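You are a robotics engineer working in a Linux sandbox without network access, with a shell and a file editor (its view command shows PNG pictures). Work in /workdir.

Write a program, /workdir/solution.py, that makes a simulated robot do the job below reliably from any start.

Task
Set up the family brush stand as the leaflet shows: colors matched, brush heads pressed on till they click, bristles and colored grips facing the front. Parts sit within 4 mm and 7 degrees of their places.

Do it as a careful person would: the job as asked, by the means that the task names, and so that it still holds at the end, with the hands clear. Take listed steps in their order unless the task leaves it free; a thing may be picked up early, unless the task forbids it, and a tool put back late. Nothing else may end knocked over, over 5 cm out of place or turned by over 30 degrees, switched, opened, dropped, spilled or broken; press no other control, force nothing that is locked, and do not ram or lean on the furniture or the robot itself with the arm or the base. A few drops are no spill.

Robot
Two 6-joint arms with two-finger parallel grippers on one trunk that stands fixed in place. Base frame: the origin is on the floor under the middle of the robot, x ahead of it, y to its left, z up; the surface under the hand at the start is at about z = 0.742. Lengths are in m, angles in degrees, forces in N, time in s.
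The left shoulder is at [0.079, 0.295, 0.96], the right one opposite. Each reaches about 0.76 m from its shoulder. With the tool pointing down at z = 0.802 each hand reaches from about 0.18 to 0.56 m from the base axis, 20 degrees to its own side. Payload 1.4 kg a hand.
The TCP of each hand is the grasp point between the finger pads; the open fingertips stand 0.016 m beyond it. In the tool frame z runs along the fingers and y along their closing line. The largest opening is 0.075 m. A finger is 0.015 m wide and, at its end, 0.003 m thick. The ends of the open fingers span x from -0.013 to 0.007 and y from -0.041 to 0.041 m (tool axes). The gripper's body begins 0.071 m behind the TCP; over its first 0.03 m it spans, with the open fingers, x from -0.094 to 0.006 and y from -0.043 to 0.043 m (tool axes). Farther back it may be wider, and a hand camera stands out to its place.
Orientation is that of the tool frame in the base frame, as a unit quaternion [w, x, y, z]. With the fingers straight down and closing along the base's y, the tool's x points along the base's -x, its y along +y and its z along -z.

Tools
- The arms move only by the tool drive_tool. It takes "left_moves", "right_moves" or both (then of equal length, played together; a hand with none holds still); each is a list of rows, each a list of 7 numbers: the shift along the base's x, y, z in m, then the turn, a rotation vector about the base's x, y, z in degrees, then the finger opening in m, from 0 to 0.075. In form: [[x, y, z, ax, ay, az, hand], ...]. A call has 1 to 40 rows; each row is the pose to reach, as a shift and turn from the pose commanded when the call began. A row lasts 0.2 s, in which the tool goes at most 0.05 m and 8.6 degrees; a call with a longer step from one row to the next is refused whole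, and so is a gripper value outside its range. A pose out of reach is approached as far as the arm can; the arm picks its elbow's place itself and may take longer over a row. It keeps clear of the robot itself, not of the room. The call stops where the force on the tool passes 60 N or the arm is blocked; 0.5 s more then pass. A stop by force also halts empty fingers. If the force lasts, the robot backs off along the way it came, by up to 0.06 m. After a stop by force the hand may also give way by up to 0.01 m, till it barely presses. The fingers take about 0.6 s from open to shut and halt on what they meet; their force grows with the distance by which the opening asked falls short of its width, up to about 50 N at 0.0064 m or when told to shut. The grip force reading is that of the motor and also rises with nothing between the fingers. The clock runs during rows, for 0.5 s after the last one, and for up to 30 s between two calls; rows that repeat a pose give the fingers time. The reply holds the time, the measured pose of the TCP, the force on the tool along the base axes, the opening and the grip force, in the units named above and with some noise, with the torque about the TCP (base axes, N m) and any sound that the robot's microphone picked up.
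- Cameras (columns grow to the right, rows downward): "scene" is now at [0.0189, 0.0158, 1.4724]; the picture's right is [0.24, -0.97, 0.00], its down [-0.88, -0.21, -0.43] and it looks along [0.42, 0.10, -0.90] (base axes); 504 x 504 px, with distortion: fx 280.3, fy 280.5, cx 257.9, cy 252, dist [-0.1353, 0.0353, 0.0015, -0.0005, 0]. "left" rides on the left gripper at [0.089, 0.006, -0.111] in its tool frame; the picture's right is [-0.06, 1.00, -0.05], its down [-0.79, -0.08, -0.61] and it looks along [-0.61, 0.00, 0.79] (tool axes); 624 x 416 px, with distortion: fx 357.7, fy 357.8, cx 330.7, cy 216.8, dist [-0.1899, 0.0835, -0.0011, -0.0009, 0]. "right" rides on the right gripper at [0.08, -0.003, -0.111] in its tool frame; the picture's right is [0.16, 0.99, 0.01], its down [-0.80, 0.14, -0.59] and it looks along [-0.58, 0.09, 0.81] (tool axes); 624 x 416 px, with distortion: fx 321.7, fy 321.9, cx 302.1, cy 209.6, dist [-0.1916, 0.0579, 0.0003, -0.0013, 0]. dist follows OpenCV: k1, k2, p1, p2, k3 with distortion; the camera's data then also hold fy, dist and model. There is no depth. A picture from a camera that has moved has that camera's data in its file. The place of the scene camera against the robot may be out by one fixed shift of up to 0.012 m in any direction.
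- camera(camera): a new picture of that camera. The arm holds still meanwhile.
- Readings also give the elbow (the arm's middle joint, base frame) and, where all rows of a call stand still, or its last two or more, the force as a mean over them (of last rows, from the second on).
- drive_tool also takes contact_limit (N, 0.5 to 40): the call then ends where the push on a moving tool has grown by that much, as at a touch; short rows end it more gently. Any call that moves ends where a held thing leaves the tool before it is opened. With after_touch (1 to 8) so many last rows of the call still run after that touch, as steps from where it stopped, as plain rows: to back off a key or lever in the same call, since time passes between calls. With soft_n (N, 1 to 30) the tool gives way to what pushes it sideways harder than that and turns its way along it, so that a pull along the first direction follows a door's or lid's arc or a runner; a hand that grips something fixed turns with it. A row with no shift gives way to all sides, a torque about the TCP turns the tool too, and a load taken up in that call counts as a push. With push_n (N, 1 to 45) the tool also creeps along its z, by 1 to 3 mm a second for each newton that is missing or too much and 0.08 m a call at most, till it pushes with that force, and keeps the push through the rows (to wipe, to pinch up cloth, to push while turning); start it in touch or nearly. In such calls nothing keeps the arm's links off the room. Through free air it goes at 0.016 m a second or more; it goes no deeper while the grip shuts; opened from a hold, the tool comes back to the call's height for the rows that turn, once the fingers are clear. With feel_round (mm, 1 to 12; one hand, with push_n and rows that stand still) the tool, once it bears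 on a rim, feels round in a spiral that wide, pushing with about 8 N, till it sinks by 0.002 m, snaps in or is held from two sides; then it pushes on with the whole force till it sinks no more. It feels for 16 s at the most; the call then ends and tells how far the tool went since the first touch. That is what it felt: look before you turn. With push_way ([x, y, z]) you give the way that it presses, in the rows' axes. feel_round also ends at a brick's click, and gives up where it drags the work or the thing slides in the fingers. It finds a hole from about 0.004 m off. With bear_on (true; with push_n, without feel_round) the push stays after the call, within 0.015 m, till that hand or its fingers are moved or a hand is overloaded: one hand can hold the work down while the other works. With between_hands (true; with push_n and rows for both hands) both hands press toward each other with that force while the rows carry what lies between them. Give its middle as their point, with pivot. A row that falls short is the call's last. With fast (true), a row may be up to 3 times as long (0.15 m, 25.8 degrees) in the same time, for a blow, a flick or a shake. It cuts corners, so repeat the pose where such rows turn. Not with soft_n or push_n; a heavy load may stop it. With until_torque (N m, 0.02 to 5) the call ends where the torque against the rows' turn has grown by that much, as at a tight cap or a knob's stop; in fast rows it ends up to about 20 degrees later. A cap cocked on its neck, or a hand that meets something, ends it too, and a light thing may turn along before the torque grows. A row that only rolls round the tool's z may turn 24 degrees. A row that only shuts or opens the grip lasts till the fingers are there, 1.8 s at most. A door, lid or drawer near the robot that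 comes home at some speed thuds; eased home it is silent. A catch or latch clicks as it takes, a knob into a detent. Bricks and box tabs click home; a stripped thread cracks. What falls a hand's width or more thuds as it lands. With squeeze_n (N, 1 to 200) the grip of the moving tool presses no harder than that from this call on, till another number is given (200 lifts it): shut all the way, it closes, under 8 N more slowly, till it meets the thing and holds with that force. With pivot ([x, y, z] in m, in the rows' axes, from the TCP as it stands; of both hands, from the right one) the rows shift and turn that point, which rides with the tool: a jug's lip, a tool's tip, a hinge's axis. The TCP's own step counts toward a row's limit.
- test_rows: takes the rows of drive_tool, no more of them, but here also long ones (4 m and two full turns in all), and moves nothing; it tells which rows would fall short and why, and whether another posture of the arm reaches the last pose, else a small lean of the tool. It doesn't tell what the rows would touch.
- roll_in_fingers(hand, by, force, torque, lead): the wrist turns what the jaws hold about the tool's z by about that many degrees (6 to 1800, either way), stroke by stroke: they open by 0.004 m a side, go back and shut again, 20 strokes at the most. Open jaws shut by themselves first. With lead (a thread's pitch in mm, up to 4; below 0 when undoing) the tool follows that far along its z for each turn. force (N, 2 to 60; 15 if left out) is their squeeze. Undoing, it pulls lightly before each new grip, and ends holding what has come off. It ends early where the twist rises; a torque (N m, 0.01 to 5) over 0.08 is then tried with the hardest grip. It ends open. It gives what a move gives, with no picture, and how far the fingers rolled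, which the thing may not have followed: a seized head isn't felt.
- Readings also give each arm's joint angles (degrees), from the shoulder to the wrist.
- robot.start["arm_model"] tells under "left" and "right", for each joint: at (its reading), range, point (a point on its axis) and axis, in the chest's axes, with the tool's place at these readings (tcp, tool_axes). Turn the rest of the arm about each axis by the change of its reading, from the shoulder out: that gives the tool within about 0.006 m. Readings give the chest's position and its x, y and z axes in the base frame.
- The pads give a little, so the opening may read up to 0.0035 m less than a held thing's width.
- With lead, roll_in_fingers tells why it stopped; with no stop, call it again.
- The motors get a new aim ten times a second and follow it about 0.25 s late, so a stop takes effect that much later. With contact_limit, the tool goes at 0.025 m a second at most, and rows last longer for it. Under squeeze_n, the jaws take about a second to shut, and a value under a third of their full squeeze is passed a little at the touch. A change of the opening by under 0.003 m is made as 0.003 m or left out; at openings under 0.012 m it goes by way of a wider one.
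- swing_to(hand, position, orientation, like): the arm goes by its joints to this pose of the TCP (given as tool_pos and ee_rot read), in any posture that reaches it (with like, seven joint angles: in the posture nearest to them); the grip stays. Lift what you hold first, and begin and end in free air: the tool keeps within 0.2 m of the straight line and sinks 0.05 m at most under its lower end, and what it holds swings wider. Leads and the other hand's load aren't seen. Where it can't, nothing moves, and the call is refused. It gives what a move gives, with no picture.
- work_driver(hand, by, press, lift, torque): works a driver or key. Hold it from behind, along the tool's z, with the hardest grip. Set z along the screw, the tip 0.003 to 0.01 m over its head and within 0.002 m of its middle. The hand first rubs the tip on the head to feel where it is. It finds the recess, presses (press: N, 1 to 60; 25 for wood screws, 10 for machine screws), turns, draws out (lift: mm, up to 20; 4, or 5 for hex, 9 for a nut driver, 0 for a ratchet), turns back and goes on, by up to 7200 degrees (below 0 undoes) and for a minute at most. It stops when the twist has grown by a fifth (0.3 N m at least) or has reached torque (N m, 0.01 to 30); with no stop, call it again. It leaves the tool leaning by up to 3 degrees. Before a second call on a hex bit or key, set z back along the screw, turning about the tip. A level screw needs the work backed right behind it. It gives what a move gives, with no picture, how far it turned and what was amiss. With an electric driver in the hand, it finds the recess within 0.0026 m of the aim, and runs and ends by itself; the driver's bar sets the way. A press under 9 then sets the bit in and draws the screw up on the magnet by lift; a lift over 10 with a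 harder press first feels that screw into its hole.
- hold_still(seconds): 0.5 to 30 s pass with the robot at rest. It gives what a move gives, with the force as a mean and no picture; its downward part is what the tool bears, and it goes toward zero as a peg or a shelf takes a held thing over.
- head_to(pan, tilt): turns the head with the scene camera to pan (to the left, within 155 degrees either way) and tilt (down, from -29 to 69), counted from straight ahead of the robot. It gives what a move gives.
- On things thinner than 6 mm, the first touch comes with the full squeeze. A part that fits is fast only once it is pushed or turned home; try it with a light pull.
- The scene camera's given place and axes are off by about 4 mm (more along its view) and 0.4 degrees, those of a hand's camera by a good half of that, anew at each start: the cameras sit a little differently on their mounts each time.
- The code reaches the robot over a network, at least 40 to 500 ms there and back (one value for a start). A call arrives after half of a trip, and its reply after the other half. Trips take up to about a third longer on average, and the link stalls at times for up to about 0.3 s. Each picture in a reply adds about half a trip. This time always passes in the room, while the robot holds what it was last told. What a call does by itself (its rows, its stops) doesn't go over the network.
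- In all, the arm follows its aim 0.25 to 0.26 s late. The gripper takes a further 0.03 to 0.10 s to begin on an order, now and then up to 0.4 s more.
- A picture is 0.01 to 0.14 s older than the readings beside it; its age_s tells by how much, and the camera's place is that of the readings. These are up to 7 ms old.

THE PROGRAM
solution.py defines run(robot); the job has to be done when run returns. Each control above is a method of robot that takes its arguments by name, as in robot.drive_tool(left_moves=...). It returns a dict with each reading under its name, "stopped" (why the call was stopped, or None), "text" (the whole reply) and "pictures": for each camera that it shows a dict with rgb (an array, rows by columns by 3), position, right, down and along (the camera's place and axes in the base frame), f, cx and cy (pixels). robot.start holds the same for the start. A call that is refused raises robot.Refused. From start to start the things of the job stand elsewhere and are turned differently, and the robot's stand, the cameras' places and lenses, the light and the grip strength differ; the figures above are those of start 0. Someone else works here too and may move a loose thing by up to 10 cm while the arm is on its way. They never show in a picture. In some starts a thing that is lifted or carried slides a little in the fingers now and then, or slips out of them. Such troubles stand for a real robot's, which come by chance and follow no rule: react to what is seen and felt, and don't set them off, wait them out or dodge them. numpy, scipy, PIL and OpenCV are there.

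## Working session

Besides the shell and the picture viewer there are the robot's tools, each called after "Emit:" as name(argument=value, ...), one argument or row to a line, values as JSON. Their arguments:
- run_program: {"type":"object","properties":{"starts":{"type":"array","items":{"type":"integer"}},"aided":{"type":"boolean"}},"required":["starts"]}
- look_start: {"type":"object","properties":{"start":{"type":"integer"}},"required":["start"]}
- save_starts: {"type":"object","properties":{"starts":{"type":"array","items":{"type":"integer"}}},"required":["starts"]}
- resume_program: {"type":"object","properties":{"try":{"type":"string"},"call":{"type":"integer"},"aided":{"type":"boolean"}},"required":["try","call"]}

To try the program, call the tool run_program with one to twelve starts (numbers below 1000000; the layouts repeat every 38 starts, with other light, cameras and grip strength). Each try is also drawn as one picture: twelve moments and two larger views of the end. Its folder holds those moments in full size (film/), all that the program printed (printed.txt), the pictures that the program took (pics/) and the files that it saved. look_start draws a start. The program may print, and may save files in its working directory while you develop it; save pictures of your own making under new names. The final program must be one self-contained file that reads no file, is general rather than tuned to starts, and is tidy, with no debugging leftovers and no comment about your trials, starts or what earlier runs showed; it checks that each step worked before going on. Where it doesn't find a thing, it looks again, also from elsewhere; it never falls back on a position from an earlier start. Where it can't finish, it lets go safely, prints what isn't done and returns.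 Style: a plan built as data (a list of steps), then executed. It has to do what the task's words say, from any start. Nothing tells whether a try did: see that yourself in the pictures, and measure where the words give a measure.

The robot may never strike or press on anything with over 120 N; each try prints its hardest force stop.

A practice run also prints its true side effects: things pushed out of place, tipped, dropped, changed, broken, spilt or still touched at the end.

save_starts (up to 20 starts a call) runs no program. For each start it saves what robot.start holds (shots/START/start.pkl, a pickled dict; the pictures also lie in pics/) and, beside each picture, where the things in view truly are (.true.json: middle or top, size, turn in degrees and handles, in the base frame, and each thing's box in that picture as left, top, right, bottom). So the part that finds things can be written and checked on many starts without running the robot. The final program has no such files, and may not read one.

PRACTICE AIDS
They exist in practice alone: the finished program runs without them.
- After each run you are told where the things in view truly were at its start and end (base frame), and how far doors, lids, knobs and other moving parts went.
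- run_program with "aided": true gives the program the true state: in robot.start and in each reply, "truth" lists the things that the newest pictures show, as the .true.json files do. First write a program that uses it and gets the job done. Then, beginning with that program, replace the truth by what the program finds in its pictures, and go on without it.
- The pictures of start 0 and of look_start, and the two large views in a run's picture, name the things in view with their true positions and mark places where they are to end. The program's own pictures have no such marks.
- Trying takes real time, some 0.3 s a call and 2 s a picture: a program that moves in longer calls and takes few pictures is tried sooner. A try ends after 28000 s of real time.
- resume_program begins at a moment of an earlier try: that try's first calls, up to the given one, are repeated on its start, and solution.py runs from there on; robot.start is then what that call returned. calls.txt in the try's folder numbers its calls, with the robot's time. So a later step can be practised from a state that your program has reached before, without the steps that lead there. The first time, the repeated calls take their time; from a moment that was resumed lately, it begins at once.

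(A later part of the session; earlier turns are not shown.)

View /workdir/tmp/a.png

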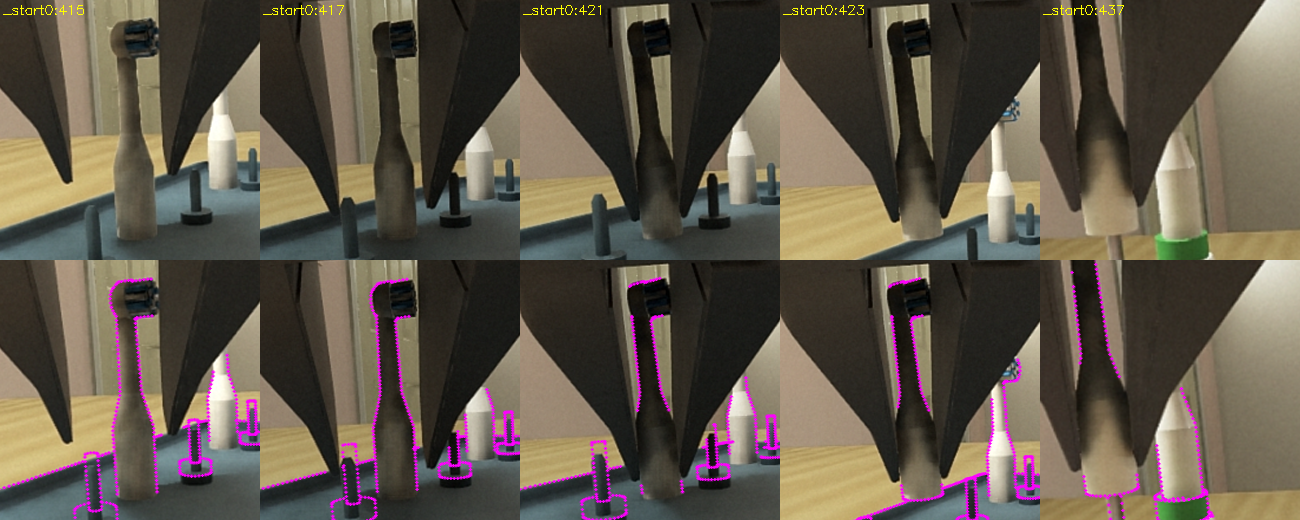

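```bash
cd /workdir; wc -l src/*.py tmp/dev.py; cat src/p1_geometry.py src/p2_shapes.py src/p3_parts.py
```

```text
   204 src/p1_geometry.py
   126 src/p2_shapes.py
    81 src/p3_parts.py
   179 src/p4_pictures.py
   234 src/p5_filter.py
   192 src/p6_arm.py
   340 src/p7_world.py
   292 src/p8_planning.py
   468 src/p9_skills.py
    30 src/pa_plan.py
   126 tmp/dev.py
  2272 total
"""Sets up the family brush stand as the leaflet shows.

Lengths are in mm and angles in degrees; poses are 4 x 4 matrices in the robot's base frame.
A Kalman filter fits the outlines of the parts to the pictures. It keeps track of the parts
and calibrates the arms and cameras on the way. The job itself is the list PLAN at the end.
"""
import cv2
import numpy as np

RAD = np.pi / 180
UP = np.array([0.0, 0.0, 1.0])
RANDOM = np.random.default_rng(0)


class Trouble(Exception):
    """A step did not go as intended."""


# ---------------------------------------------------------------- poses

def norm(v):
    return np.linalg.norm(v, axis=-1)


def unit(v):
    return v / np.maximum(norm(v), 1e-12)[..., None]


def wrap(angle, period=360):
    return (angle + period / 2) % period - period / 2


def heading(v):
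    return np.arctan2(v[..., 1], v[..., 0]) / RAD


def skew(v):
    return np.array([[0, -v[2], v[1]], [v[2], 0, -v[0]], [-v[1], v[0], 0]])


def rotation(vector):
    return cv2.Rodrigues(np.asarray(vector, float) * RAD)[0]


def rotation_vector(matrix):
    return cv2.Rodrigues(np.ascontiguousarray(matrix[:3, :3]))[0].ravel() / RAD


def pose(place=(0, 0, 0), axes=np.eye(3)):
    result = np.eye(4)
    result[:3, :3], result[:3, 3] = axes, place
    return result


def shift(x=0.0, y=0.0, z=0.0):
    x, y, z = np.broadcast_arrays(x, y, z)
    result = np.tile(np.eye(4), x.shape + (1, 1))
    result[..., 0, 3], result[..., 1, 3], result[..., 2, 3] = x, y, z
    return result


def turn(axis, angle):
    """The turn about axis 0, 1 or 2, for one angle or an array of them."""
    angle = np.asarray(angle, float) * RAD
    i, j = (axis + 1) % 3, (axis + 2) % 3
    result = np.tile(np.eye(4), angle.shape + (1, 1))
    result[..., i, i] = result[..., j, j] = np.cos(angle)
    result[..., j, i], result[..., i, j] = np.sin(angle), -np.sin(angle)
    return result


def inverse(frame):
    return np.linalg.inv(frame)


def carry(frame, points):
    return np.asarray(points) @ np.swapaxes(frame[..., :3, :3], -1, -2) + (
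        frame[:3, 3] if frame.ndim == 2 else frame[..., None, :3, 3])


def nudge(frame, twist):
    """Shifts a frame by twist[:3] and turns it about its own origin by twist[3:]."""
    return pose(frame[:3, 3] + twist[:3], rotation(twist[3:]) @ frame[:3, :3])


def difference(goal, frame):
    """The twist that nudges frame to goal."""
    return np.r_[goal[:3, 3] - frame[:3, 3], rotation_vector(goal[:3, :3] @ frame[:3, :3].T)]


def lever(arm):
    """Maps the twist of a point to that of another point of the same body."""
    result = np.eye(6)
    result[:3, 3:] = -skew(arm) * RAD
    return result


def both(axes):
    return np.kron(np.eye(2), axes[:3, :3])


def tilt(frame):
    return np.arccos(np.clip(frame[2, 2], -1, 1)) / RAD


def upright(frame):
    return tilt(frame) < 30


def yaw(frame):
    return np.arctan2(frame[1, 0] - frame[0, 1], frame[0, 0] + frame[1, 1]) / RAD


def from_quaternion(q):
    w, v = q[0] / norm(q), np.array(q[1:]) / norm(q)
    return np.eye(3) + 2 * w * skew(v) + 2 * skew(v) @ skew(v)


def to_quaternion(frame):
    v = rotation_vector(frame)
    return [float(x) for x in (np.cos(norm(v) * RAD / 2), *np.sin(norm(v) * RAD / 2) * unit(v))]


def grid(*axes):
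    return [a.ravel() for a in np.meshgrid(*[np.asarray(a, float) for a in axes], indexing='ij')]


# ---------------------------------------------------------------- kinematics

SIDES = {'left': 1, 'right': -1}
LOWEST = np.array([-148, -88, 28, -88, 2, -118.0])
HIGHEST = np.array([173, 118, 175, 88, 178, 118.0])
FINGERS_DOWN = turn(1, 180)
WRIST_TO_TCP = shift(44, 0, 166.3)
JOINT_AXES = (2, 1, 1, 1, 0, 2)
LINK_MASSES = np.array([0, 1.4, 1.0, 0.45, 0.4, 0.75])


def shoulder(side):
    return np.array([60, 300.0 * SIDES[side], 960])


def links(side, q):
    """The frames of the six joints and of the tool, for one set of joint angles or many."""
    s, q = SIDES[side], np.moveaxis(np.asarray(q, float), -1, 0)
    frames = [pose(shoulder(side)) @ turn(2, -s * q[0])]
    for step in (shift(20) @ turn(1, q[1]), shift(z=264) @ turn(1, q[2] - 90),
                 shift(245, 0, 60) @ turn(1, q[3] - 90), shift(z=-74) @ turn(0, s * (q[4] - 90)),
                 turn(2, s * q[5]), FINGERS_DOWN @ WRIST_TO_TCP):
        frames.append(frames[-1] @ step)
    return frames


def joint_twists(side, frames, point):
    """How a point moves and turns for each degree of each joint (6 x 6)."""
    s = SIDES[side]
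    axes = np.array([f[:3, k] * sign for f, k, sign in zip(frames, JOINT_AXES, (-s, 1, 1, 1, s, s))])
    origins = np.array([f[:3, 3] for f in frames[:6]])
    return np.c_[np.cross(axes, point - origins) * RAD, axes].T


def gravity_torques(side, frames):
    s, torques = SIDES[side], []
    middles = [(a[..., :3, 3] + b[..., :3, 3]) / 2 for a, b in zip(frames, frames[1:])]
    for k, (frame, axis, sign) in enumerate(zip(frames, JOINT_AXES, (-s, 1, 1, 1, s, s))):
        moment = sum(mass * (middle - frame[..., :3, 3]) for mass, middle in zip(LINK_MASSES[k:], middles[k:]))
        torques.append(-9.81e-3 * sign * np.cross(frame[..., :3, axis], moment)[..., 2])
    return np.stack(torques, -1)


def joint_angles(side, tool):
    """Inverse kinematics, for one pose or many. Out of reach, the elbow comes out as straight."""
    s, wrist = SIDES[side], tool @ inverse(WRIST_TO_TCP)
    way = wrist[..., :3, 3] - shoulder(side)
    azimuth = heading(way)
    m = turn(2, -azimuth) @ wrist @ FINGERS_DOWN
    pitch = np.arctan2(m[..., 0, 2], m[..., 2, 2])
    out = norm(way[..., :2]) + 74 * np.sin(pitch) - 20
    up = way[..., 2] + 74 * np.cos(pitch)
    upper, fore = 264, np.hypot(245, 60)
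    bend = np.arccos(np.clip((out ** 2 + up ** 2 - upper ** 2 - fore ** 2) / (2 * upper * fore), -1, 1))
    q1 = (np.arctan2(out, up) - np.arctan2(fore * np.sin(bend), upper + fore * np.cos(bend))) / RAD
    q2 = (bend + np.arctan2(60, 245)) / RAD
    return np.stack([-s * azimuth, q1, q2, pitch / RAD + 180 - q1 - q2,
                     90 + s * np.arcsin(np.clip(-m[..., 1, 2], -1, 1)) / RAD,
                     s * np.arctan2(m[..., 1, 0], m[..., 1, 1]) / RAD], -1)


def joint_margin(q):
    return np.minimum(q - LOWEST, HIGHEST - q).min(-1)


def divide(side, start, end, distance, angle):
    """Even steps of the joints from start to end, in none of which the tool moves or turns farther than that."""
    tools = links(side, np.linspace(start, end, 9))[-1]
    twists = np.array([difference(after, before) for before, after in zip(tools, tools[1:])])
    count = int(8 * max(norm(twists[:, :3]).max() / distance, norm(twists[:, 3:]).max() / angle)) + 1
    return list(np.linspace(start, end, count + 1)[1:])


def aim(azimuth, pitch):
    """The tool's axes with its fingers closing level, leaning forward by pitch."""
    return turn(2, azimuth) @ turn(1, -np.asarray(pitch)) @ FINGERS_DOWN


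# ---------------------------------------------------------------- shapes

class Solid:
    """A closed profile of (radius, height) points, swept round a point or a rectangle (core).

    creases are the corners of the profile that show as lines; hidden ones never show.
    """
    CELL = 0.25

    def __init__(self, profile, colour=None, core=(0, 0), at=np.eye(4), creases=(), hidden=()):
        self.profile, self.core = np.array(profile, float), np.array(core, float)
        self.colour, self.at, self.creases, self.hidden = colour, at, creases, hidden
        self.low = np.r_[-self.core - self.profile[:, 0].max(), self.profile[:, 1].min()]
        self.high = np.r_[-self.low[:2], self.profile[:, 1].max()]
        cells = (self.profile - [0, self.low[2]]) / self.CELL + [0, 1]
        self.section = np.zeros(cells.max(0).astype(int)[::-1] + 3, np.uint8)
        cv2.fillPoly(self.section, [np.round(cells * 16).astype(np.int32)], 1, shift=4)
        self.normals = unit((np.roll(self.profile, -1, 0) - self.profile)[:, ::-1] * [1, -1])

    def around(self, radius, step):
        """Points on the core, and the outward directions from them, all the way round."""
        count = int(np.clip(2 * np.pi * radius / step, 12, 200))
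        angles = (np.arange(count) + 0.5) * 2 * np.pi / count
        ways = [np.c_[np.cos(angles), np.sin(angles)]]
        feet = [np.sign(ways[0]) * self.core]
        for axis in np.nonzero(self.core)[0]:
            count = int(np.clip(2 * self.core[axis] / step, 2, 80))
            for sign in (1, -1):
                way = np.tile(np.eye(2)[1 - axis] * sign, (count, 1))
                along = np.outer((np.arange(count) + 0.5) / count * 2 - 1, np.eye(2)[axis])
                feet.append((way + along) * self.core)
                ways.append(way)
        return np.vstack(feet), np.vstack(ways)

    def contour(self, eye, step):
        """Rows of point, tangent, outward normal and is-silhouette, as seen from eye."""
        eye, rows = carry(inverse(self.at), eye), []
        for i, (radius, height) in enumerate(self.profile):
            before, after = self.normals[i - 1], self.normals[i]
            if i not in self.hidden and radius > 0:
                feet, ways = self.around(radius, step)
                ones = np.ones(len(feet))
                points = np.c_[feet + radius * ways, height * ones]
                faces = [np.c_[ways * n[0], n[1] * ones] for n in (before, after)]
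                seen = [(n * (eye - points)).sum(1) > 0 for n in faces]
                edge = (seen[0] != seen[1]) & (before[0] * after[1] > before[1] * after[0])
                keep = edge | (seen[0] & seen[1] & (i in self.creases))
                rows.append(np.c_[points, -ways[:, 1], ways[:, 0], 0 * ones, unit(faces[0] + faces[1]), edge][keep])
            if after[0] > 0.2 and not {i, i + 1} <= set(self.hidden):
                rows += self.flanks(i, eye, step)
        rows = np.vstack(rows)
        axes = self.at[:3, :3].T
        return np.c_[carry(self.at, rows[:, :3]), rows[:, 3:6] @ axes, rows[:, 6:9] @ axes, rows[:, 9]]

    def flanks(self, i, eye, step):
        """The silhouette along one side of the profile."""
        start, span = self.profile[i], self.profile[(i + 1) % len(self.profile)] - self.profile[i]
        outward, upward = self.normals[i]
        count, rows = int(norm(span) / step + 0.6), []
        for corner in ((1, 1), (1, -1), (-1, 1), (-1, -1)) if self.core.any() else ((0, 0),):
            foot = self.core * corner
            cosine = (start[0] - (eye[2] - start[1]) * upward / outward) / norm(eye[:2] - foot)
            for sign in (1, -1) if abs(cosine) < 1 and count else ():
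                angle = heading(eye[:2] - foot) * RAD + sign * np.arccos(cosine)
                way = np.array([np.cos(angle), np.sin(angle)])
                if (way * corner >= 0).all():
                    along = start + np.outer((np.arange(count) + 0.5) / count, span)
                    rest = np.r_[unit(np.r_[span[0] * way, span[1]]), outward * way, upward, 1]
                    rows.append(np.c_[foot + np.outer(along[:, 0], way), along[:, 1], np.tile(rest, (count, 1))])
        return rows

    def distance(self, points, wall=0):
        """How far the points are from the solid's envelope, or from an outer wall that thick; below zero inside."""
        points = carry(inverse(self.at), points)
        beyond = np.abs(points[..., :2]) - self.core
        aside = norm(np.maximum(beyond, 0)) + np.minimum(beyond.max(-1), 0) - self.profile[:, 0].max()
        aside = np.abs(aside + wall / 2) - wall / 2 if wall else aside
        above = np.maximum(points[..., 2] - self.high[2], self.low[2] - points[..., 2])
        return np.hypot(np.maximum(aside, 0), np.maximum(above, 0)) + np.minimum(np.maximum(aside, above), 0)

    def hides(self, points, eye):
        """Which of the points this solid hides from eye."""
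        back = inverse(self.at)
        points, eye = carry(back, points), carry(back, eye)
        ways = eye - points + 1e-9
        a, b = (self.low - points) / ways, (self.high - points) / ways
        enter, leave = np.maximum(np.minimum(a, b).max(1), 0), np.minimum(np.maximum(a, b).min(1), 1)
        result = leave > enter
        if result.any():
            along = enter[result, None] + (leave - enter)[result, None] * np.linspace(0.01, 0.99, 40)
            probes = points[result, None] + ways[result, None] * along[..., None]
            radii = norm(np.maximum(np.abs(probes[..., :2]) - self.core, 0)) / self.CELL
            heights = (probes[..., 2] - self.low[2]) / self.CELL + 1
            result[result] = self.section[np.round(heights).astype(int), np.minimum(
                np.round(radii).astype(int), self.section.shape[1] - 1)].any(1)
        return result


class Border:
    """A line on a thing, with its colour on the inner side. It shows where the surface faces the eye."""

    def __init__(self, points, outward, colour, faces=None):
        points = np.array(points, float)
        self.lengths = np.r_[0, np.cumsum(norm(np.diff(points, axis=0)))]
        self.rows = np.c_[points, unit(np.gradient(points, self.lengths, axis=0)), outward + 0 * points,
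                          np.ones(len(points)), (outward if faces is None else faces) + 0 * points]
        self.colour, self.least = colour, -1 if faces is None else 0.12

    def contour(self, eye, step):
        count = int(self.lengths[-1] / step) + 1
        along = (np.arange(count) + 0.5) / count * self.lengths[-1]
        rows = np.array([np.interp(along, self.lengths, column) for column in self.rows.T]).T
        return rows[(unit((eye - rows[:, :3]) * [1, 1, 0.5]) * rows[:, 10:]).sum(1) > self.least, :10]


def on_round(angles, radii, heights):
    """Points on a round thing, at angles that are counted from its front."""
    angles, radii, heights = np.broadcast_arrays(np.multiply(angles, RAD), radii, heights)
    return np.stack([radii * np.sin(angles), -radii * np.cos(angles), heights], -1)


def rod(*side, **more):
    """A full solid from the (radius, height) points up its side."""
    return Solid([(0, side[0][1]), *side, (0, side[-1][1])], **more)


# ---------------------------------------------------------------- the parts

COLOURS = ('pink', 'blue', 'green')
DECK = 24
SOCKETS = dict(zip(COLOURS, (-112, -60, -8)))
SLOT, CIRCLE = 40, 104
TRAY_FLOOR, TRAY_RIM = 4, 2.6
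HANDLE_SIDE = [(14.1, 0), (14.1, 103), (13.3, 120), (12.6, 128), (9.5, 138)]
SHOULDER, COLLAR, SHAFT_TIP = 138, 146, 168
GRIP_ANGLE, GRIP_HEIGHTS, BAND = 61, [38, 48, 58, 68, 78, 88, 112], 22.5
ROUND = np.arange(0, 360, 4)
SYMMETRY = {'stand': 360, 'leaflet': 360, 'tray': 180, 'floss': 180, 'head': 360, 'handle': 360}
SAUCER_FLOOR = 3.7
HOLDER = Solid([(13, -2), (17.6, -2), (17.6, 13), (13, 13)])
BRUSH = shift(z=67) @ turn(0, 90)


def shape(kind, colour):
    """The solids of a thing. Its origin is the middle of its foot, and its front faces -y."""
    if kind == 'stand':
        return [Solid([(14.7, 0), (18.3, 0), (18.3, 18), (16.7, 18), (14.7, 15)], c, at=shift(x, 0, DECK),
                      creases=(0, 1), hidden=(3, 4)) for c, x in SOCKETS.items()] + [
            rod((0.2, 0), (0.2, 11.8), colour='grey', core=(12.3, 25.3), at=shift(SLOT, 0, DECK)),
            Solid([(28.6, 0), (32.1, 0), (32.1, 4.7), (30, 4.7), (28.6, 3.2)], at=shift(CIRCLE, 0, DECK)),
            rod((0.1, 0), (4.6, 1.9), (6.5, 6.4), (6.5, 19), (5, 22.5), (1.5, DECK), colour='white',
                core=(138.5, 38.5))]
    if kind == 'tray':
        return [Solid([(0, 0), (11, 0), (11, 7.3), (8.4, 7.3), (8.4, TRAY_FLOOR), (0, TRAY_FLOOR)], 'teal',
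                      core=(89, 99))]
    if kind == 'leaflet':
        return [rod((0.5, -3), (0.5, 0), colour='white', core=(209.5, 148), at=turn(0, 63) @ shift(y=148.5))]
    if kind == 'handle':
        arc = np.linspace(-GRIP_ANGLE, GRIP_ANGLE, 15)
        return [rod(*HANDLE_SIDE, colour='white+' + colour, creases=(5,)),
                rod((4.4, SHOULDER), (4.4, COLLAR), hidden=(1,)),
                rod((1.8, COLLAR), (1.8, 165.5), (0.75, SHAFT_TIP), hidden=(1,)),
                Border(on_round(arc, 13, 123.9), UP, colour, on_round(arc, 1, 0)),
                Border(on_round(arc, 14.1, 29.7), -UP, colour, on_round(arc, 1, 0))] + [
            Border(on_round(side * GRIP_ANGLE, [14.1, 14.1, 13.2], [32, 103, 122]),
                   on_round(side * (GRIP_ANGLE + 90), 1, 0), colour, on_round(side * GRIP_ANGLE, 1, 0))
            for side in (-1, 1)]
    if kind == 'head':
        return [rod((7, 0), (7, 24), (3.65, 36), (3, 67), colour='white'),
                rod((5, -2.7), (6.5, -0.7), (6.5, 3.2), colour='white', at=BRUSH),
                rod((6, 3.2), (6, 10), at=BRUSH, hidden=(1,))]
    if kind == 'ring':
        return [Solid([(4.8, 0), (9, 0), (9, 8.2), (5.6, 8.2)], colour, creases=(2, 3), hidden=(0,))]
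    if kind == 'saucer':
        return [Solid([(0, 0), (27.7, 0), (27.9, 14), (26.35, 14), (24, 3), (0, 3)], 'grey', creases=(2, 3))]
    if kind == 'cup':
        return [Solid([(0, 0), (22.3, 0), (27.6, 79.6), (25.4, 79.6), (20, 3), (0, 3)], 'yellow')]
    return [rod((0.3, 0), (2.7, 2.4), (2.7, 43.6), (0.3, 46), colour='orange', core=(6.3, 19.3))]


def lying(thing):
    """The pose of a part that has fallen over, against the point under its middle."""
    height, lean = {'floss': (9, 90), 'cup': (25, 86), 'head': (7, 90)}.get(thing.kind, (thing.radius, 90))
    return shift(z=height) @ turn(1, lean) @ shift(z=-thing.height / 2)


def fittings(kind):
    """The collars or pegs on the tray that brings the handles or heads."""
    places = [shift(x, 65, TRAY_FLOOR) for x in (-60, 0, 60)]
    if kind == 'handle':
        return [Solid([(14.8, 0), (17.6, 0), (17.6, 12), (14.8, 12)], at=at) for at in places]
    return [rod(*side, at=at) for at in places for side in (((6, 0), (6, 4)), ((1.8, 4), (1.8, 20)))]


# One finger in the tool frame, for a shut gripper: rows of z, back x and thickness. Its front is flat.
FINGER = np.array([(15, -4.2, 2.8), (-11.6, -28.3, 7.6), (-49, -62, 22), (-69, -70, 23)])
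FINGER_FRONT = 6.9


def finger_edges(gap):
    """The edges of both fingers that the hand's camera sees against the background."""
    outer = [(FINGER_FRONT, 2.83, 15), (FINGER_FRONT, 7.62, -11.6), (7.6, 17.4, -37.6)]
    inner = [(-4.2, -0.3, 15), (-28.3, 0.6, -11.6)]
    tip = [(FINGER_FRONT, 0.5, 15), (FINGER_FRONT, 2.2, 15)]
    return [Border((np.array(points) + [0, gap / 2, 0]) * [1, side, 1], np.multiply(outward, [1, side, 1]), 'dark')
            for points, outward in ((outer, (0, 1, 0)), (inner, (0, -1, 0)), (tip, UP)) for side in (1, -1)]
```

```bash
cd /workdir; cat src/p6_arm.py src/p7_world.py
```

```text
# ---------------------------------------------------------------- the arms

STIFFNESS = np.array([80, 80, 80, 10, 10, 10]) * RAD
DRAG = np.array([0.3, 1.1, 0.9, 0.85, 0.6, 0.55])
PULSE_START = np.array([0.5, 2.2, 1.6, 1.4, 0.9, 0.9])
PULSE_GAIN = np.array([0.5, 0.75, 0.6, 0.5, 0.4, 0.4])
PULSE_SCATTER = np.array([0.08, 0.25, 0.2, 0.1, 0.1, 0.1])
SLACK = np.array([0.08, 0.1, 0.12, 0.2, 0.15, 0.15, 0.5, 0.5, 0.5])
SUBSETS = [np.array([k >> j & 1 for j in range(6)], bool) for k in range(1, 64)]


class Arm:
    """Moves one arm, with its joints' friction and its calibration taken into account."""

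    def __init__(self, robot, state, side):
        self.robot, self.state, self.side = robot, state, side
        self.errors = state.add([1, 1.5, 1.5, 3, 1.5, 1.5] + [0, 0.06, 0.15, 0.4, 0.6, 0] + [0.03] * 6 + [0.3] * 6,
                                [0] * 12 + [-0.11, -0.055, -0.01, -0.02, -0.04, -0.04] + [0] * 6).reshape(4, 6)
        self.footing = state.add([9, 3, 6, 0.3, 0.6, 0], [0, 0, 0, 0, -0.9, 0])
        self.slack = state.add(SLACK)
        self.q, self.held, self.clicks = None, None, 0
        self.bias, self.pulses = np.zeros(6), np.array([PULSE_START, PULSE_START])
        self.listen(robot.start)
        self.command, self.opening = self.q.copy(), min(self.gap, 75)
        self.camera = Camera(state, side, robot.start['pictures'][side], self)

    def listen(self, reply):
        """Takes in the readings of a reply."""
        told = pose(np.array(reply[self.side + '_tool_pos']) * 1000, from_quaternion(reply[self.side + '_ee_rot']))
        reckoned = links(self.side, np.delete(reply[self.side + '_joint angles'], 2))[-1]
        self.note(nudge(told, difference(reckoned, told) * [0, 0, 0, 0.5, 0.5, 0.5]))
        self.gap = reply[self.side + '_finger_gap'] * 1000
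        self.reply = reply

    def note(self, read):
        q = joint_angles(self.side, read)
        if self.q is not None:
            self.state.fade(self.slack, SLACK, np.exp(-norm(q - self.q) / 30))
        self.read, self.q = read, q
        self.torques = gravity_torques(self.side, links(self.side, q))

    def causes(self, q, torques, lead=0.0):
        """What the joints' errors are proportional to: one, load, play and angle."""
        return np.stack(np.broadcast_arrays(1, torques, np.tanh(2 * lead / DRAG), (q - [30, 20, 90, 50, 90, 0]) / 60), -2)

    def bend(self, causes):
        return (self.state.x[self.errors] * causes).sum(-2) + self.state.x[self.slack[:6]]

    def floor(self):
        """The shift and tilt of the whole arm."""
        twist = self.state.x[self.footing] + np.r_[self.state.x[self.slack[6:]], 0, 0, 0]
        return nudge(pose(shoulder(self.side)), twist) @ pose(-shoulder(self.side))

    def present_causes(self):
        return self.causes(self.q, self.torques, self.command - self.bias - self.q)

    def pose(self):
        """Where the tool truly is."""
        return self.floor() @ links(self.side, self.q + self.bend(self.present_causes()))[-1]

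    def twists(self, point):
        return joint_twists(self.side, links(self.side, self.q + self.bend(self.present_causes())),
                            carry(inverse(self.floor()), point))

    def rows(self):
        place, pick = self.pose()[:3, 3], self.state.pick
        twists = self.twists(place)
        return (pick(self.errors.ravel(), np.hstack([twists * cause for cause in self.present_causes()]))
                + pick(self.footing, lever(place - shoulder(self.side)))
                + pick(self.slack, np.c_[twists, np.eye(6)[:, :3]]))

    def solve(self, tool):
        """The joint readings at which the tool truly has this pose."""
        q = joint_angles(self.side, inverse(self.floor()) @ tool)
        return q - self.bend(self.causes(q, gravity_torques(self.side, links(self.side, q))))

    def send(self, commands, opening=None, **options):
        """Plays a list of joint commands, one row each."""
        self.opening = self.opening if opening is None else float(np.clip(opening, 0, 75))
        path = [self.command]
        for q in commands:
            path += divide(self.side, path[-1], np.clip(q, LOWEST - [0, 0, 8, 0, 0, 0], HIGHEST), 42, 7.5)
        for first in range(1, len(path), 40):
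            start, chunk = links(self.side, self.command)[-1], path[first:first + 40]
            rows = [[*map(float, difference(tool, start) * [1e-3, 1e-3, 1e-3, 1, 1, 1]), self.opening / 1000]
                    for tool in links(self.side, chunk)[-1]]
            self.listen(self.robot.drive_tool(**{self.side + '_moves': rows}, **options))
            self.command = chunk[-1]
            self.clicks += sum(line.startswith('heard') and ('snap' in line or 'click' in line)
                               for line in self.reply['text'].splitlines())
            if self.reply['stopped']:
                reason = self.reply['stopped']
                self.resume()
                raise Trouble(f'the {self.side} arm was stopped: {reason}')

    def resume(self):
        """Sets the commanded pose to where the arm is."""
        self.command = self.q.copy()
        self.listen(self.robot.swing_to(hand=self.side, position=[float(x) for x in self.read[:3, 3] / 1000],
                                        orientation=to_quaternion(self.read),
                                        like=self.reply[self.side + '_joint angles']))

    def follow(self, path, speed=100.0, push=np.zeros(6), opening=None):
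        """Goes through the joint angles of path. Each command leads its joint by what friction holds it back."""
        steps = [self.q]
        for q in path:
            steps += divide(self.side, steps[-1], q, 0.2 * speed, 0.04 * speed)
        steps = np.array(steps)
        ahead = steps[np.minimum(np.arange(len(steps)) + 2, len(steps) - 1)] - steps[np.maximum(np.arange(len(steps)) - 6, 0)]
        leads = DRAG * np.clip(ahead / 0.25, -1, 1)
        commands = steps + self.bias + leads + np.outer(np.linspace(0, 1, len(steps)), push)
        self.send([*commands, commands[-1], commands[-1]], opening)
        clear = np.abs(ahead[-1]) > 1
        if not push.any():
            self.bias += 0.25 * clear * np.clip(steps[-1] - self.q, -0.6, 0.6)

    def line(self, tool):
        """Joint angles along the straight way to a pose."""
        start = self.pose()
        twist = difference(tool, start)
        count = int(max(norm(twist[:3]) / 15, norm(twist[3:]) / 4)) + 1
        path = [self.solve(nudge(start, twist * k / count)) for k in range(1, count + 1)]
        if joint_margin(np.array(path)).min() < -2:
            raise Trouble('out of reach')
        return path

    def glide(self, tool, speed=40.0, force=0.0):
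        """Goes straight to a pose and presses down there with force (N)."""
        self.follow(self.line(tool), speed, self.pressing(force))

    def pressing(self, force):
        return -force * self.twists(self.pose()[:3, 3])[2] / RAD / 1000 / STIFFNESS

    def bear(self, tool, force):
        """Presses down with force (N) at a pose."""
        self.send([self.solve(tool) + self.bias + self.pressing(force)] * 4)

    def rise(self, height):
        self.slide(shift(z=np.linspace(0, height, 5)[1:]) @ self.pose())

    def back_off(self, distance):
        self.slide(self.pose() @ shift(z=-np.linspace(0, distance, 8)[1:]))

    def slide(self, tools):
        """Goes through the poses as closely as the joints allow."""
        self.follow(np.clip(self.solve(tools), LOWEST, HIGHEST), 40)

    def relax(self):
        self.send([self.q + self.bias])

    def settle(self, goal, tolerances, point=np.eye(4), tries=10):
        """Brings a frame that rides on the tool to goal, with short pulses that break the joints' friction."""
        weights = 1 / np.asarray(tolerances, float)
        for _ in range(tries):
            frame = self.pose() @ point
            error = difference(goal, frame) * weights
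            if norm(error) < 1:
                return True
            self.pulse(self.best_step(self.twists(frame[:3, 3]) * weights[:, None], error))
        return norm(difference(goal, self.pose() @ point) * weights) < 1

    @staticmethod
    def best_step(twists, error):
        """The step of the joints that is likely to leave the least error. Coarse joints stay out if they can."""
        best, least = None, np.inf
        for chosen in SUBSETS:
            effects, step = (twists[:, chosen] ** 2).sum(0), np.zeros(6)
            step[chosen] = np.linalg.solve(twists[:, chosen].T @ twists[:, chosen] + np.diag(0.01 * effects),
                                           twists[:, chosen].T @ error)
            cost = norm(twists @ step - error) ** 2 + effects @ (0.5 * PULSE_SCATTER ** 2 + 0.01 * step ** 2)[chosen]
            if cost < least:
                best, least = step, cost
        return best

    def pulse(self, step):
        way, before = np.sign(step), self.q
        side, small = (way > 0).astype(int), np.abs(step) < 0.6
        rest = before + step + self.bias
        peak = before + self.bias + way * self.pulses[side, range(6)] + step / PULSE_GAIN
        if small.all():
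            self.send([rest, peak, rest])
        else:
            lead = rest + way * DRAG
            self.send([np.where(small, rest, lead)] * 2 + [np.where(small, peak, lead), rest])
        shortfall = np.clip(way * (before + step - self.q), -0.4, 0.4)
        self.pulses[side, range(6)] += 0.6 * small * shortfall / PULSE_GAIN
        self.pulses = np.clip(self.pulses, 0.4 * PULSE_START, 1.9 * PULSE_START)

    def grip(self, opening, squeeze=None):
        self.send([self.command] * 2, opening, **({'squeeze_n': squeeze} if squeeze else {}))


# ---------------------------------------------------------------- the world

RANKS = ('stand', 'tray', 'leaflet', 'cup', 'handle', 'floss', 'ring', 'head', 'saucer')
SCENERY = ('tray', 'leaflet')
DRIFT = [0.04, 0.04, 0, 0, 0, 0.02]
CREEP = [0.06, 0.06, 0.06, 0.08, 0.08, 0.08]
STIRRED = np.array([3, 3, 0.1, 0.1, 0.1, 4])
SLID = np.array([3, 0.2, 3, 0.5, 5, 0.5])
ROCKED = np.array([0.5, 0.5, 0.1, 0.3, 0.3, 4])
MOVED_BY = 130
# How well a thing has to match to count as found, and to be followed from picture to picture.
FIND_MERIT = dict(zip(RANKS, (1.45, 1.15, 1.6, 1.7, 1.5, 1.75, 1.95, 1.65, 1.45)))
FOLLOW_MERIT = 1.15


class World:
    """The robot and what it knows of the things on the table."""

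    def __init__(self, robot):
        self.robot, self.state = robot, Filter()
        self.arms = {side: Arm(robot, self.state, side) for side in SIDES}
        self.overview = Camera(self.state, 'scene', robot.start['pictures']['scene'])
        self.table_slot = self.state.add([8], 742)
        self.things, self.fingers = [], Thing(self.state, 'fingers')
        self.fingers.put(np.eye(4), np.zeros(6))

    def add(self, kind, colour=None):
        self.things.append(Thing(self.state, kind, colour))
        return self.things[-1]

    def named(self, *names):
        return [thing for name in names for thing in self.things if name in (thing.name, thing.kind)]

    def located(self):
        return sorted((t for t in self.things if t.located()), key=lambda t: (t.in_hand(), RANKS.index(t.kind)))

    def table(self):
        return self.state.x[self.table_slot[0]]

    def unknown_height(self, points):
        """How high the things whose places are not known may stand at these points."""
        heights = 0
        for thing in self.things:
            if not thing.located() and thing.kind not in SCENERY:
                near = thing.base is None or norm(points[..., :2] - thing.place()[:2]) < thing.radius + MOVED_BY
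                foot = thing.place()[2] - self.table() if thing.seated() else TRAY_FLOOR
                heights = np.maximum(heights, near * (foot + thing.height))
        return heights

    def furnish(self, tray, kind):
        """Gives a tray its collars or pegs, on the side where the things of that kind stand."""
        if np.median([carry(inverse(tray.pose()), thing.place())[1] for thing in self.named(kind)]) < 0:
            tray.base = tray.base @ turn(2, 180)
        tray.set_shape(fittings(kind) + shape('tray', None))

    def rest(self, thing):
        """Tells the filter that the thing stands square on what is under it, if it seems to.

        A head may stand a little higher, on the foot of a peg.
        """
        frame, spread = thing.pose(), 2 if thing.kind == 'head' else 0
        height = self.table() + spread + (self.support(frame[:3, 3]) if thing.radius < 50 else 0)
        errors = difference(shift(*frame[:2, 3], height) @ turn(2, yaw(frame)), frame)[2:5]
        if thing.radius > 50 or abs(errors[0]) < 2.5 + spread and tilt(frame) < 3:
            rows = thing.rows()[2:5] - self.state.pick(self.table_slot, np.eye(3)[:, :1])
            self.state.tell(rows, errors, [0.1 + spread, 0.1, 0.1] if thing.radius < 50 else [0.05, 0.02, 0.02])

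    def shoot(self, camera):
        return self.develop(camera, self.robot.camera(camera=camera.name)['pictures'][camera.name])

    def develop(self, camera, data):
        """Prepares a picture. The first ones of the empty fingers tell how the camera sits on its hand."""
        picture, arm = camera.receive(data), camera.arm
        if arm and not arm.held and arm.gap > 18 and camera.finger_views < 4:
            fingers = self.fingers
            fingers.solids, fingers.holder = finger_edges(arm.gap), arm
            view, rows = camera.view(fingers)
            match = Match(picture, fingers.solids, view, self.state.covariance(rows), [], 1.6)
            if match.good:
                self.absorb(picture, fingers, match)
                camera.finger_views += 1
        if arm:
            camera.block_fingers(picture)
        return picture

    def screens(self, camera, thing, frame):
        """The solids that may hide the thing from the camera if it is at frame."""
        back, result = inverse(camera.pose()), []
        sight = carry(back @ frame, [0, 0, thing.height / 2])
        for other in self.located():
            view = back @ other.pose()
            middle = carry(view, [0, 0, other.height / 2])
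            aside = norm(middle - sight * np.clip(middle @ sight / (sight @ sight), 0, 1))
            if other is not thing and other.kind != 'leaflet' and aside < sum(
                    np.hypot(t.radius, t.height / 2) for t in (thing, other)):
                result += [(solid, view) for solid in other.bodies]
        if thing.kind == 'handle' and not thing.holder and upright(frame):
            result.append((HOLDER, back @ frame))
        return result

    def match(self, picture, thing):
        view, rows = picture.camera.view(thing)
        solids = thing.solids if thing.doubt() < 12 else thing.bodies
        screens = self.screens(picture.camera, thing, thing.pose())
        least = FIND_MERIT[thing.kind] - 0.3
        return Match(picture, solids, view, self.state.covariance(rows), screens, (min(least, FOLLOW_MERIT), least))

    def match_widely(self, picture, thing, match, anchored):
        """Tries whether the thing, or the hand with the camera, has moved more than expected."""
        state, arm, before = self.state, picture.camera.arm, self.state.P.copy()
        if thing.in_hand():
            thing.loosen(SLID)
        else:
            thing.loosen(ROCKED if thing.seated() else STIRRED * ([1, 1, 0, 0, 0, 0.3] if thing.radius > 50 else 1))
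            if arm and not anchored:
                state.loosen(arm.slack, 3 * SLACK)
        wider = self.match(picture, thing)
        if wider.good and wider.merit > match.merit + (0.25 if match.surprise < 30 else -0.05):
            return wider
        state.P = before
        return match

    def absorb(self, picture, thing, match):
        """Tells the filter of a match. A tray's outline is vague, and a head's says little about its turn."""
        state, start = self.state, match.start
        trust = np.eye(6) * (0.03 if thing.kind == 'tray' and picture.camera.arm else 1)
        if thing.kind == 'head':
            axis = np.r_[0, 0, 0, 12 * start[:3, 2]]
            trust = np.linalg.inv(np.eye(6) + match.information @ np.outer(axis, axis))
        x, P = state.x.copy(), state.P
        for _ in range(2):
            view, rows = picture.camera.view(thing)
            curved = difference(view, start) - rows @ (state.x - x)
            state.x, state.P = x, P
            state.update(rows, trust @ match.information, trust @ (match.pull - match.information @ curved))

    def take_in(self, picture, thing, match):
        """Absorbs a match and reads the marks that tell which way the thing faces."""
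        self.absorb(picture, thing, match)
        reader = {'handle': self.read_grip, 'head': self.read_tufts, 'floss': self.read_label}.get(thing.kind)
        if reader:
            reader(picture, thing, match)

    def study(self, picture):
        """Fits everything that the picture should show. Returns the match for each such thing."""
        matches, anchored = {}, False
        for thing in self.located():
            middle = carry(inverse(picture.camera.pose()), thing.middle())
            if thing.kind == 'leaflet' or middle[2] < 0.3 * norm(middle) or picture.camera.arm and norm(middle) > 520:
                continue
            thing.loosen(CREEP if thing.in_hand() else DRIFT)
            match = self.match(picture, thing)
            if match.count < 14:
                continue
            if (match.quality < 0.7 or not match.good) and match.share > 0.3:
                match = self.match_widely(picture, thing, match, anchored)
            if match.good:
                self.take_in(picture, thing, match)
                anchored |= thing.kind != 'tray' and match.count > 100
            if picture.camera.arm and match.share > 0.5 and match.count > 30:
                thing.seen, thing.missed = thing.seen + match.good, 0 if match.good else thing.missed + 1
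            matches[thing] = match
        return matches

    def coat(self, picture, handle, view, colour, heights):
        """How much of the colour the handle shows at each angle, and how much of it is in sight there."""
        points = on_round(ROUND[:, None], 14.1, np.array(heights))
        eye = inverse(view)[:3, 3]
        pixels = picture.project(carry(view, points))
        shown = picture.shows(pixels) & ((unit((eye - points)[..., :2]) * unit(points[..., :2])).sum(-1) > 0.35)
        for solid, frame in self.screens(picture.camera, handle, picture.camera.pose() @ view):
            back = inverse(frame)
            shown[shown] = ~solid.hides(carry(back @ view, points[shown]), back[:3, 3])
        return (sample(picture.paint(colour), pixels) * shown).mean(1), shown.mean(1)

    def colour_of(self, picture, thing, view):
        """The colour of the ring or handle that is seen there, if it is clear."""
        if thing.kind == 'ring':
            pixels = picture.project(carry(view, on_round(ROUND[::8], 7.3, thing.height)))
            amounts = [sample(picture.paint(colour), pixels).sum() for colour in COLOURS]
        else:
            amounts = [max(self.coat(picture, thing, view, colour, heights)[0].sum()
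                           for heights in ([BAND - 2], [BAND], [BAND + 2], GRIP_HEIGHTS)) for colour in COLOURS]
        first, second = np.sort(amounts)[:0:-1]
        return COLOURS[np.argmax(amounts)] if first > 3 + 2 * second else None

    def read_grip(self, picture, handle, match):
        """Turns the handle's frame to where its coloured grip is, or must be since it is nowhere else."""
        paint, shown = self.coat(picture, handle, match.view, handle.colour, GRIP_HEIGHTS)
        handle.votes += paint - 0.4 * shown - 0.3 * shown * handle.votes
        fits = (np.abs(wrap(ROUND[:, None] - ROUND)) < GRIP_ANGLE) @ handle.votes
        likely = ROUND[fits > fits.max() - 0.6]
        if handle.doubt() > 7 or fits[np.abs(wrap(ROUND)) < 10].max() < fits.max() - 3:
            likely = wrap(likely - ROUND[fits.argmax()])
            steps = fits.argmax() + round(likely.mean() / ROUND[1])
            handle.votes = np.roll(handle.votes, -steps)
            handle.face(steps * ROUND[1], 5 + likely.std())
        elif paint.sum() > 8 and norm(match.view[:3, 3]) < 330:
            handle.readings += 1

    def read_bristles(self, picture, head):
        """Tries all the ways that a head may face, and keeps the one that fits best."""
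        view, rows = picture.camera.view(head)
        covariance = self.state.covariance(rows) + both(view) @ np.diag(np.square([1, 1, 1, 0, 0, 15])) @ both(view).T
        screens = self.screens(picture.camera, head, head.pose())
        match = max((Match(picture, head.solids, view @ turn(2, angle), covariance, screens, FOLLOW_MERIT)
                     for angle in range(0, 360, 30)), key=lambda match: (match.good, match.merit))
        if match.good:
            head.face(yaw(inverse(view) @ match.view), 6)
            head.loosen([0.5, 0.5, 0.5, 0, 0, 0])
            head.readings, match = 0, self.match(picture, head)
        if match.good:
            self.take_in(picture, head, match)

    def read_tufts(self, picture, head, match):
        """Measures a head's turn by the stripes that its tufts make when they are seen from above."""
        view, angle = picture.camera.view(head)[0], 0
        eye = inverse(view)[:3, 3] - BRUSH[:3, 3]
        if norm(eye) > 230 or eye[2] < 0.55 * norm(eye) or match.share < 0.6:
            return
        slopes = [cv2.Scharr(picture.smooth, -1, *order) for order in ((1, 0), (0, 1))]
        side = on_round(*grid(ROUND, [5.6], np.linspace(4.6, 8.6, 9)))
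        for _ in range(2):
            frame = view @ turn(2, angle) @ BRUSH
            points = carry(frame, side[(unit(inverse(frame)[:3, 3] - side) * unit(side * [1, 1, 0])).sum(1) > 0.45])
            pixels, angles = picture.project(points), angle + np.arange(-25, 25, 0.25)
            gradients = np.stack([sample(slope, pixels) for slope in slopes], -1)
            ways = unit(picture.project(points + (view @ turn(2, angles))[:, None, :3, 1]) - pixels)
            misfits = (np.einsum('anj,ncj->anc', ways, gradients) ** 2).sum((1, 2))
            angle = angles[misfits.argmin()]
        if picture.shows(pixels).all() and misfits.min() < 0.045 * (gradients ** 2).sum() and abs(angle) < 25:
            if head.readings and abs(angle) < 5:
                self.state.tell(head.turn_row(), [angle], [1.2])
                head.readings += 1
            else:
                head.face(angle, 1.5)
                head.readings = 1

    def read_label(self, picture, floss, match):
        """Turns the frame of a floss box that may have tumbled, so that the lettering is at its top."""
        facing = unit(inverse(match.view)[:3, 3])[0]
        if not floss.holder and abs(facing) > 0.4 and match.share > 0.95:
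            word = np.c_[(*grid([9 * np.sign(facing)], np.arange(-14, 15), np.arange(30, 36)),)]
            turns = shift(z=floss.height / 2) @ turn(0, [0, 90, 180, 270]) @ shift(z=-floss.height / 2)
            paleness = -sample(picture.hsv[1].copy(), picture.project(carry(match.view @ turns, word))).mean(1)
            if paleness.max() > paleness[0] + 0.03:
                floss.base = floss.base @ turns[paleness.argmax()]
                floss.loosen([2, 2, 2, 1, 1, 1])

    def support(self, places):
        """How high over the table the surface is at a place, or at each of many."""
        heights = np.zeros(np.shape(places)[:-1])
        for thing in self.located():
            if thing.kind in ('stand', 'tray'):
                over = thing.bodies[-1].distance(carry(inverse(thing.pose()), places) * [1, 1, 0] + 3 * UP) < 0
                heights = np.maximum(heights, over * (DECK if thing.kind == 'stand' else TRAY_FLOOR))
        return heights

    def guesses(self, picture, thing, centre, radius, fallen):
        """The poses of the upright or fallen thing near centre that fit the picture best, and how coarse they are."""
        eye, centre = picture.camera.pose(), np.r_[centre[:2], self.table()]
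        pixel, size = norm(centre - eye[:3, 3]) / picture.focal[0], thing.radius + fallen * thing.height / 12
        blur = 1 if size < 6 * pixel else 2 if size < 20 * pixel else 4
        step, tile = 1.3 * blur * pixel, 0.2 * pixel * picture.focal[0]
        if fallen:
            posture, size, period = lying(thing), max(thing.radius, thing.height / 2), 360
        else:
            posture, period = np.eye(4), 0 if thing.kind in ('handle', 'head') else SYMMETRY.get(thing.kind, 0)
        angles = np.linspace(-90, period - 90, int(period * RAD * size / step / 1.5) + 1, endpoint=False)
        if thing.kind == 'leaflet':
            angles = np.arange(-130, -49, 5)
        cells = np.arange(-tile / 2, tile / 2, step)
        moves = np.c_[(*grid(cells, cells, [0]),)]
        tiles, found = np.arange(-(radius // tile) - 1, radius // tile + 2) * tile, []
        for place in centre + np.c_[(*grid(tiles, tiles, [0]),)]:
            spot = carry(inverse(eye) @ pose(place) @ posture, thing.height / 2 * UP)
            if (norm(place - centre) > radius + tile / 2 or spot[2] < 60 or picture.camera.arm and norm(spot) > 500
                    or (np.abs(picture.project(spot) - picture.size / 2) > picture.size / 2 + 20).any()):
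                continue
            levels = self.support(place + moves) * (thing.radius < 50)
            for angle in angles:
                frame = pose(place) @ turn(2, angle) @ posture
                view, shifts = inverse(eye) @ frame, moves + np.outer(levels, UP)
                outline = Outline(picture, thing.bodies, view, cropped=False)
                scores = outline.scores(view, np.c_[shifts @ eye[:3, :3], 0 * shifts], blur, 60)
                for _ in range(2):
                    best = shifts[scores.argmax()]
                    found.append((scores.max(), pose(best) @ frame))
                    scores[norm(shifts - best) < 15] = -1
        found = [frame for _, frame in sorted(found, key=lambda item: -item[0])[:150] if self.has_room(thing, frame)]
        rise, lean = (10, 7) if fallen else (0.5, 0.2) if thing.base is None or thing.radius > 50 else (2, 3)
        return found[:6], [step, step, rise, lean, lean, 0.5 * period / len(angles)]

    def has_room(self, thing, frame):
        for other in self.located():
            spot = carry(inverse(other.pose()), frame[:3, 3])
            if other.kind == 'leaflet' and spot[1] > 0 and abs(spot[0]) < 330:
                return False
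            alike = other.kind == thing.kind or not {thing.kind, other.kind} & {'stand', *SCENERY}
            if other is not thing and alike and abs(spot[2]) < 20 and norm(spot) < 8 + 0.55 * (thing.radius + other.radius):
                return False
        return True

    def belongs_to_stand(self, eye, thing, match):
        """Whether the match is in line with one of the stand's sockets, which resemble some of the parts."""
        beyond = carry(eye, 3 * carry(match.view, match.outline.rows[:, :3]))
        for stand in self.located():
            if stand.kind == 'stand' and thing.kind not in SCENERY:
                back = inverse(stand.pose())
                hidden = [solid.hides(carry(back, beyond), carry(back, eye[:3, 3])) for solid in stand.bodies]
                return np.any(hidden, 0).mean() > 0.5 and match.quality < 0.8
        return False

    def candidates(self, picture, thing, centre, radius, fallen):
        """Matches the thing at each of the best guesses."""
        frames, sigmas = self.guesses(picture, thing, centre, radius, fallen)
        eye = picture.camera.pose()
        for frame in frames:
            screens, view = self.screens(picture.camera, thing, frame), inverse(eye) @ frame
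            axis = np.r_[0, 0, 0, view[:3, 2]] * (30 if thing.kind == 'head' else 0)
            covariance = both(eye).T @ np.diag(np.square(sigmas)) @ both(eye) + np.outer(axis, axis)
            for angle in range(0, 360, 90 if thing.kind == 'head' else 360):
                yield Match(picture, thing.bodies, view @ turn(2, angle), covariance, screens, FIND_MERIT[thing.kind])

    def find(self, picture, thing, centre, radius):
        """Looks for a thing whose place is not known. A part that has got lost may also have fallen over."""
        eye, matches = picture.camera.pose(), list(self.candidates(picture, thing, centre, radius, False))
        if thing.base is not None and thing.height > 0.6 * thing.radius and thing.kind not in SCENERY:
            matches += self.candidates(picture, thing, centre, radius, True)
        for match in sorted(matches, key=lambda match: -match.merit - 0.15 * upright(eye @ match.view)):
            if (match.good and match.share > 0.55 and self.has_room(thing, eye @ match.view)
                    and not self.belongs_to_stand(eye, thing, match)
                    and (not thing.colour or self.colour_of(picture, thing, match.view) == thing.colour)):
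                thing.put(eye @ match.view, [25, 25, 12, 10, 10, 10])
                thing.seen = int(bool(picture.camera.arm))
                self.rest(thing)
                self.take_in(picture, thing, match)
                return match
        return None
```

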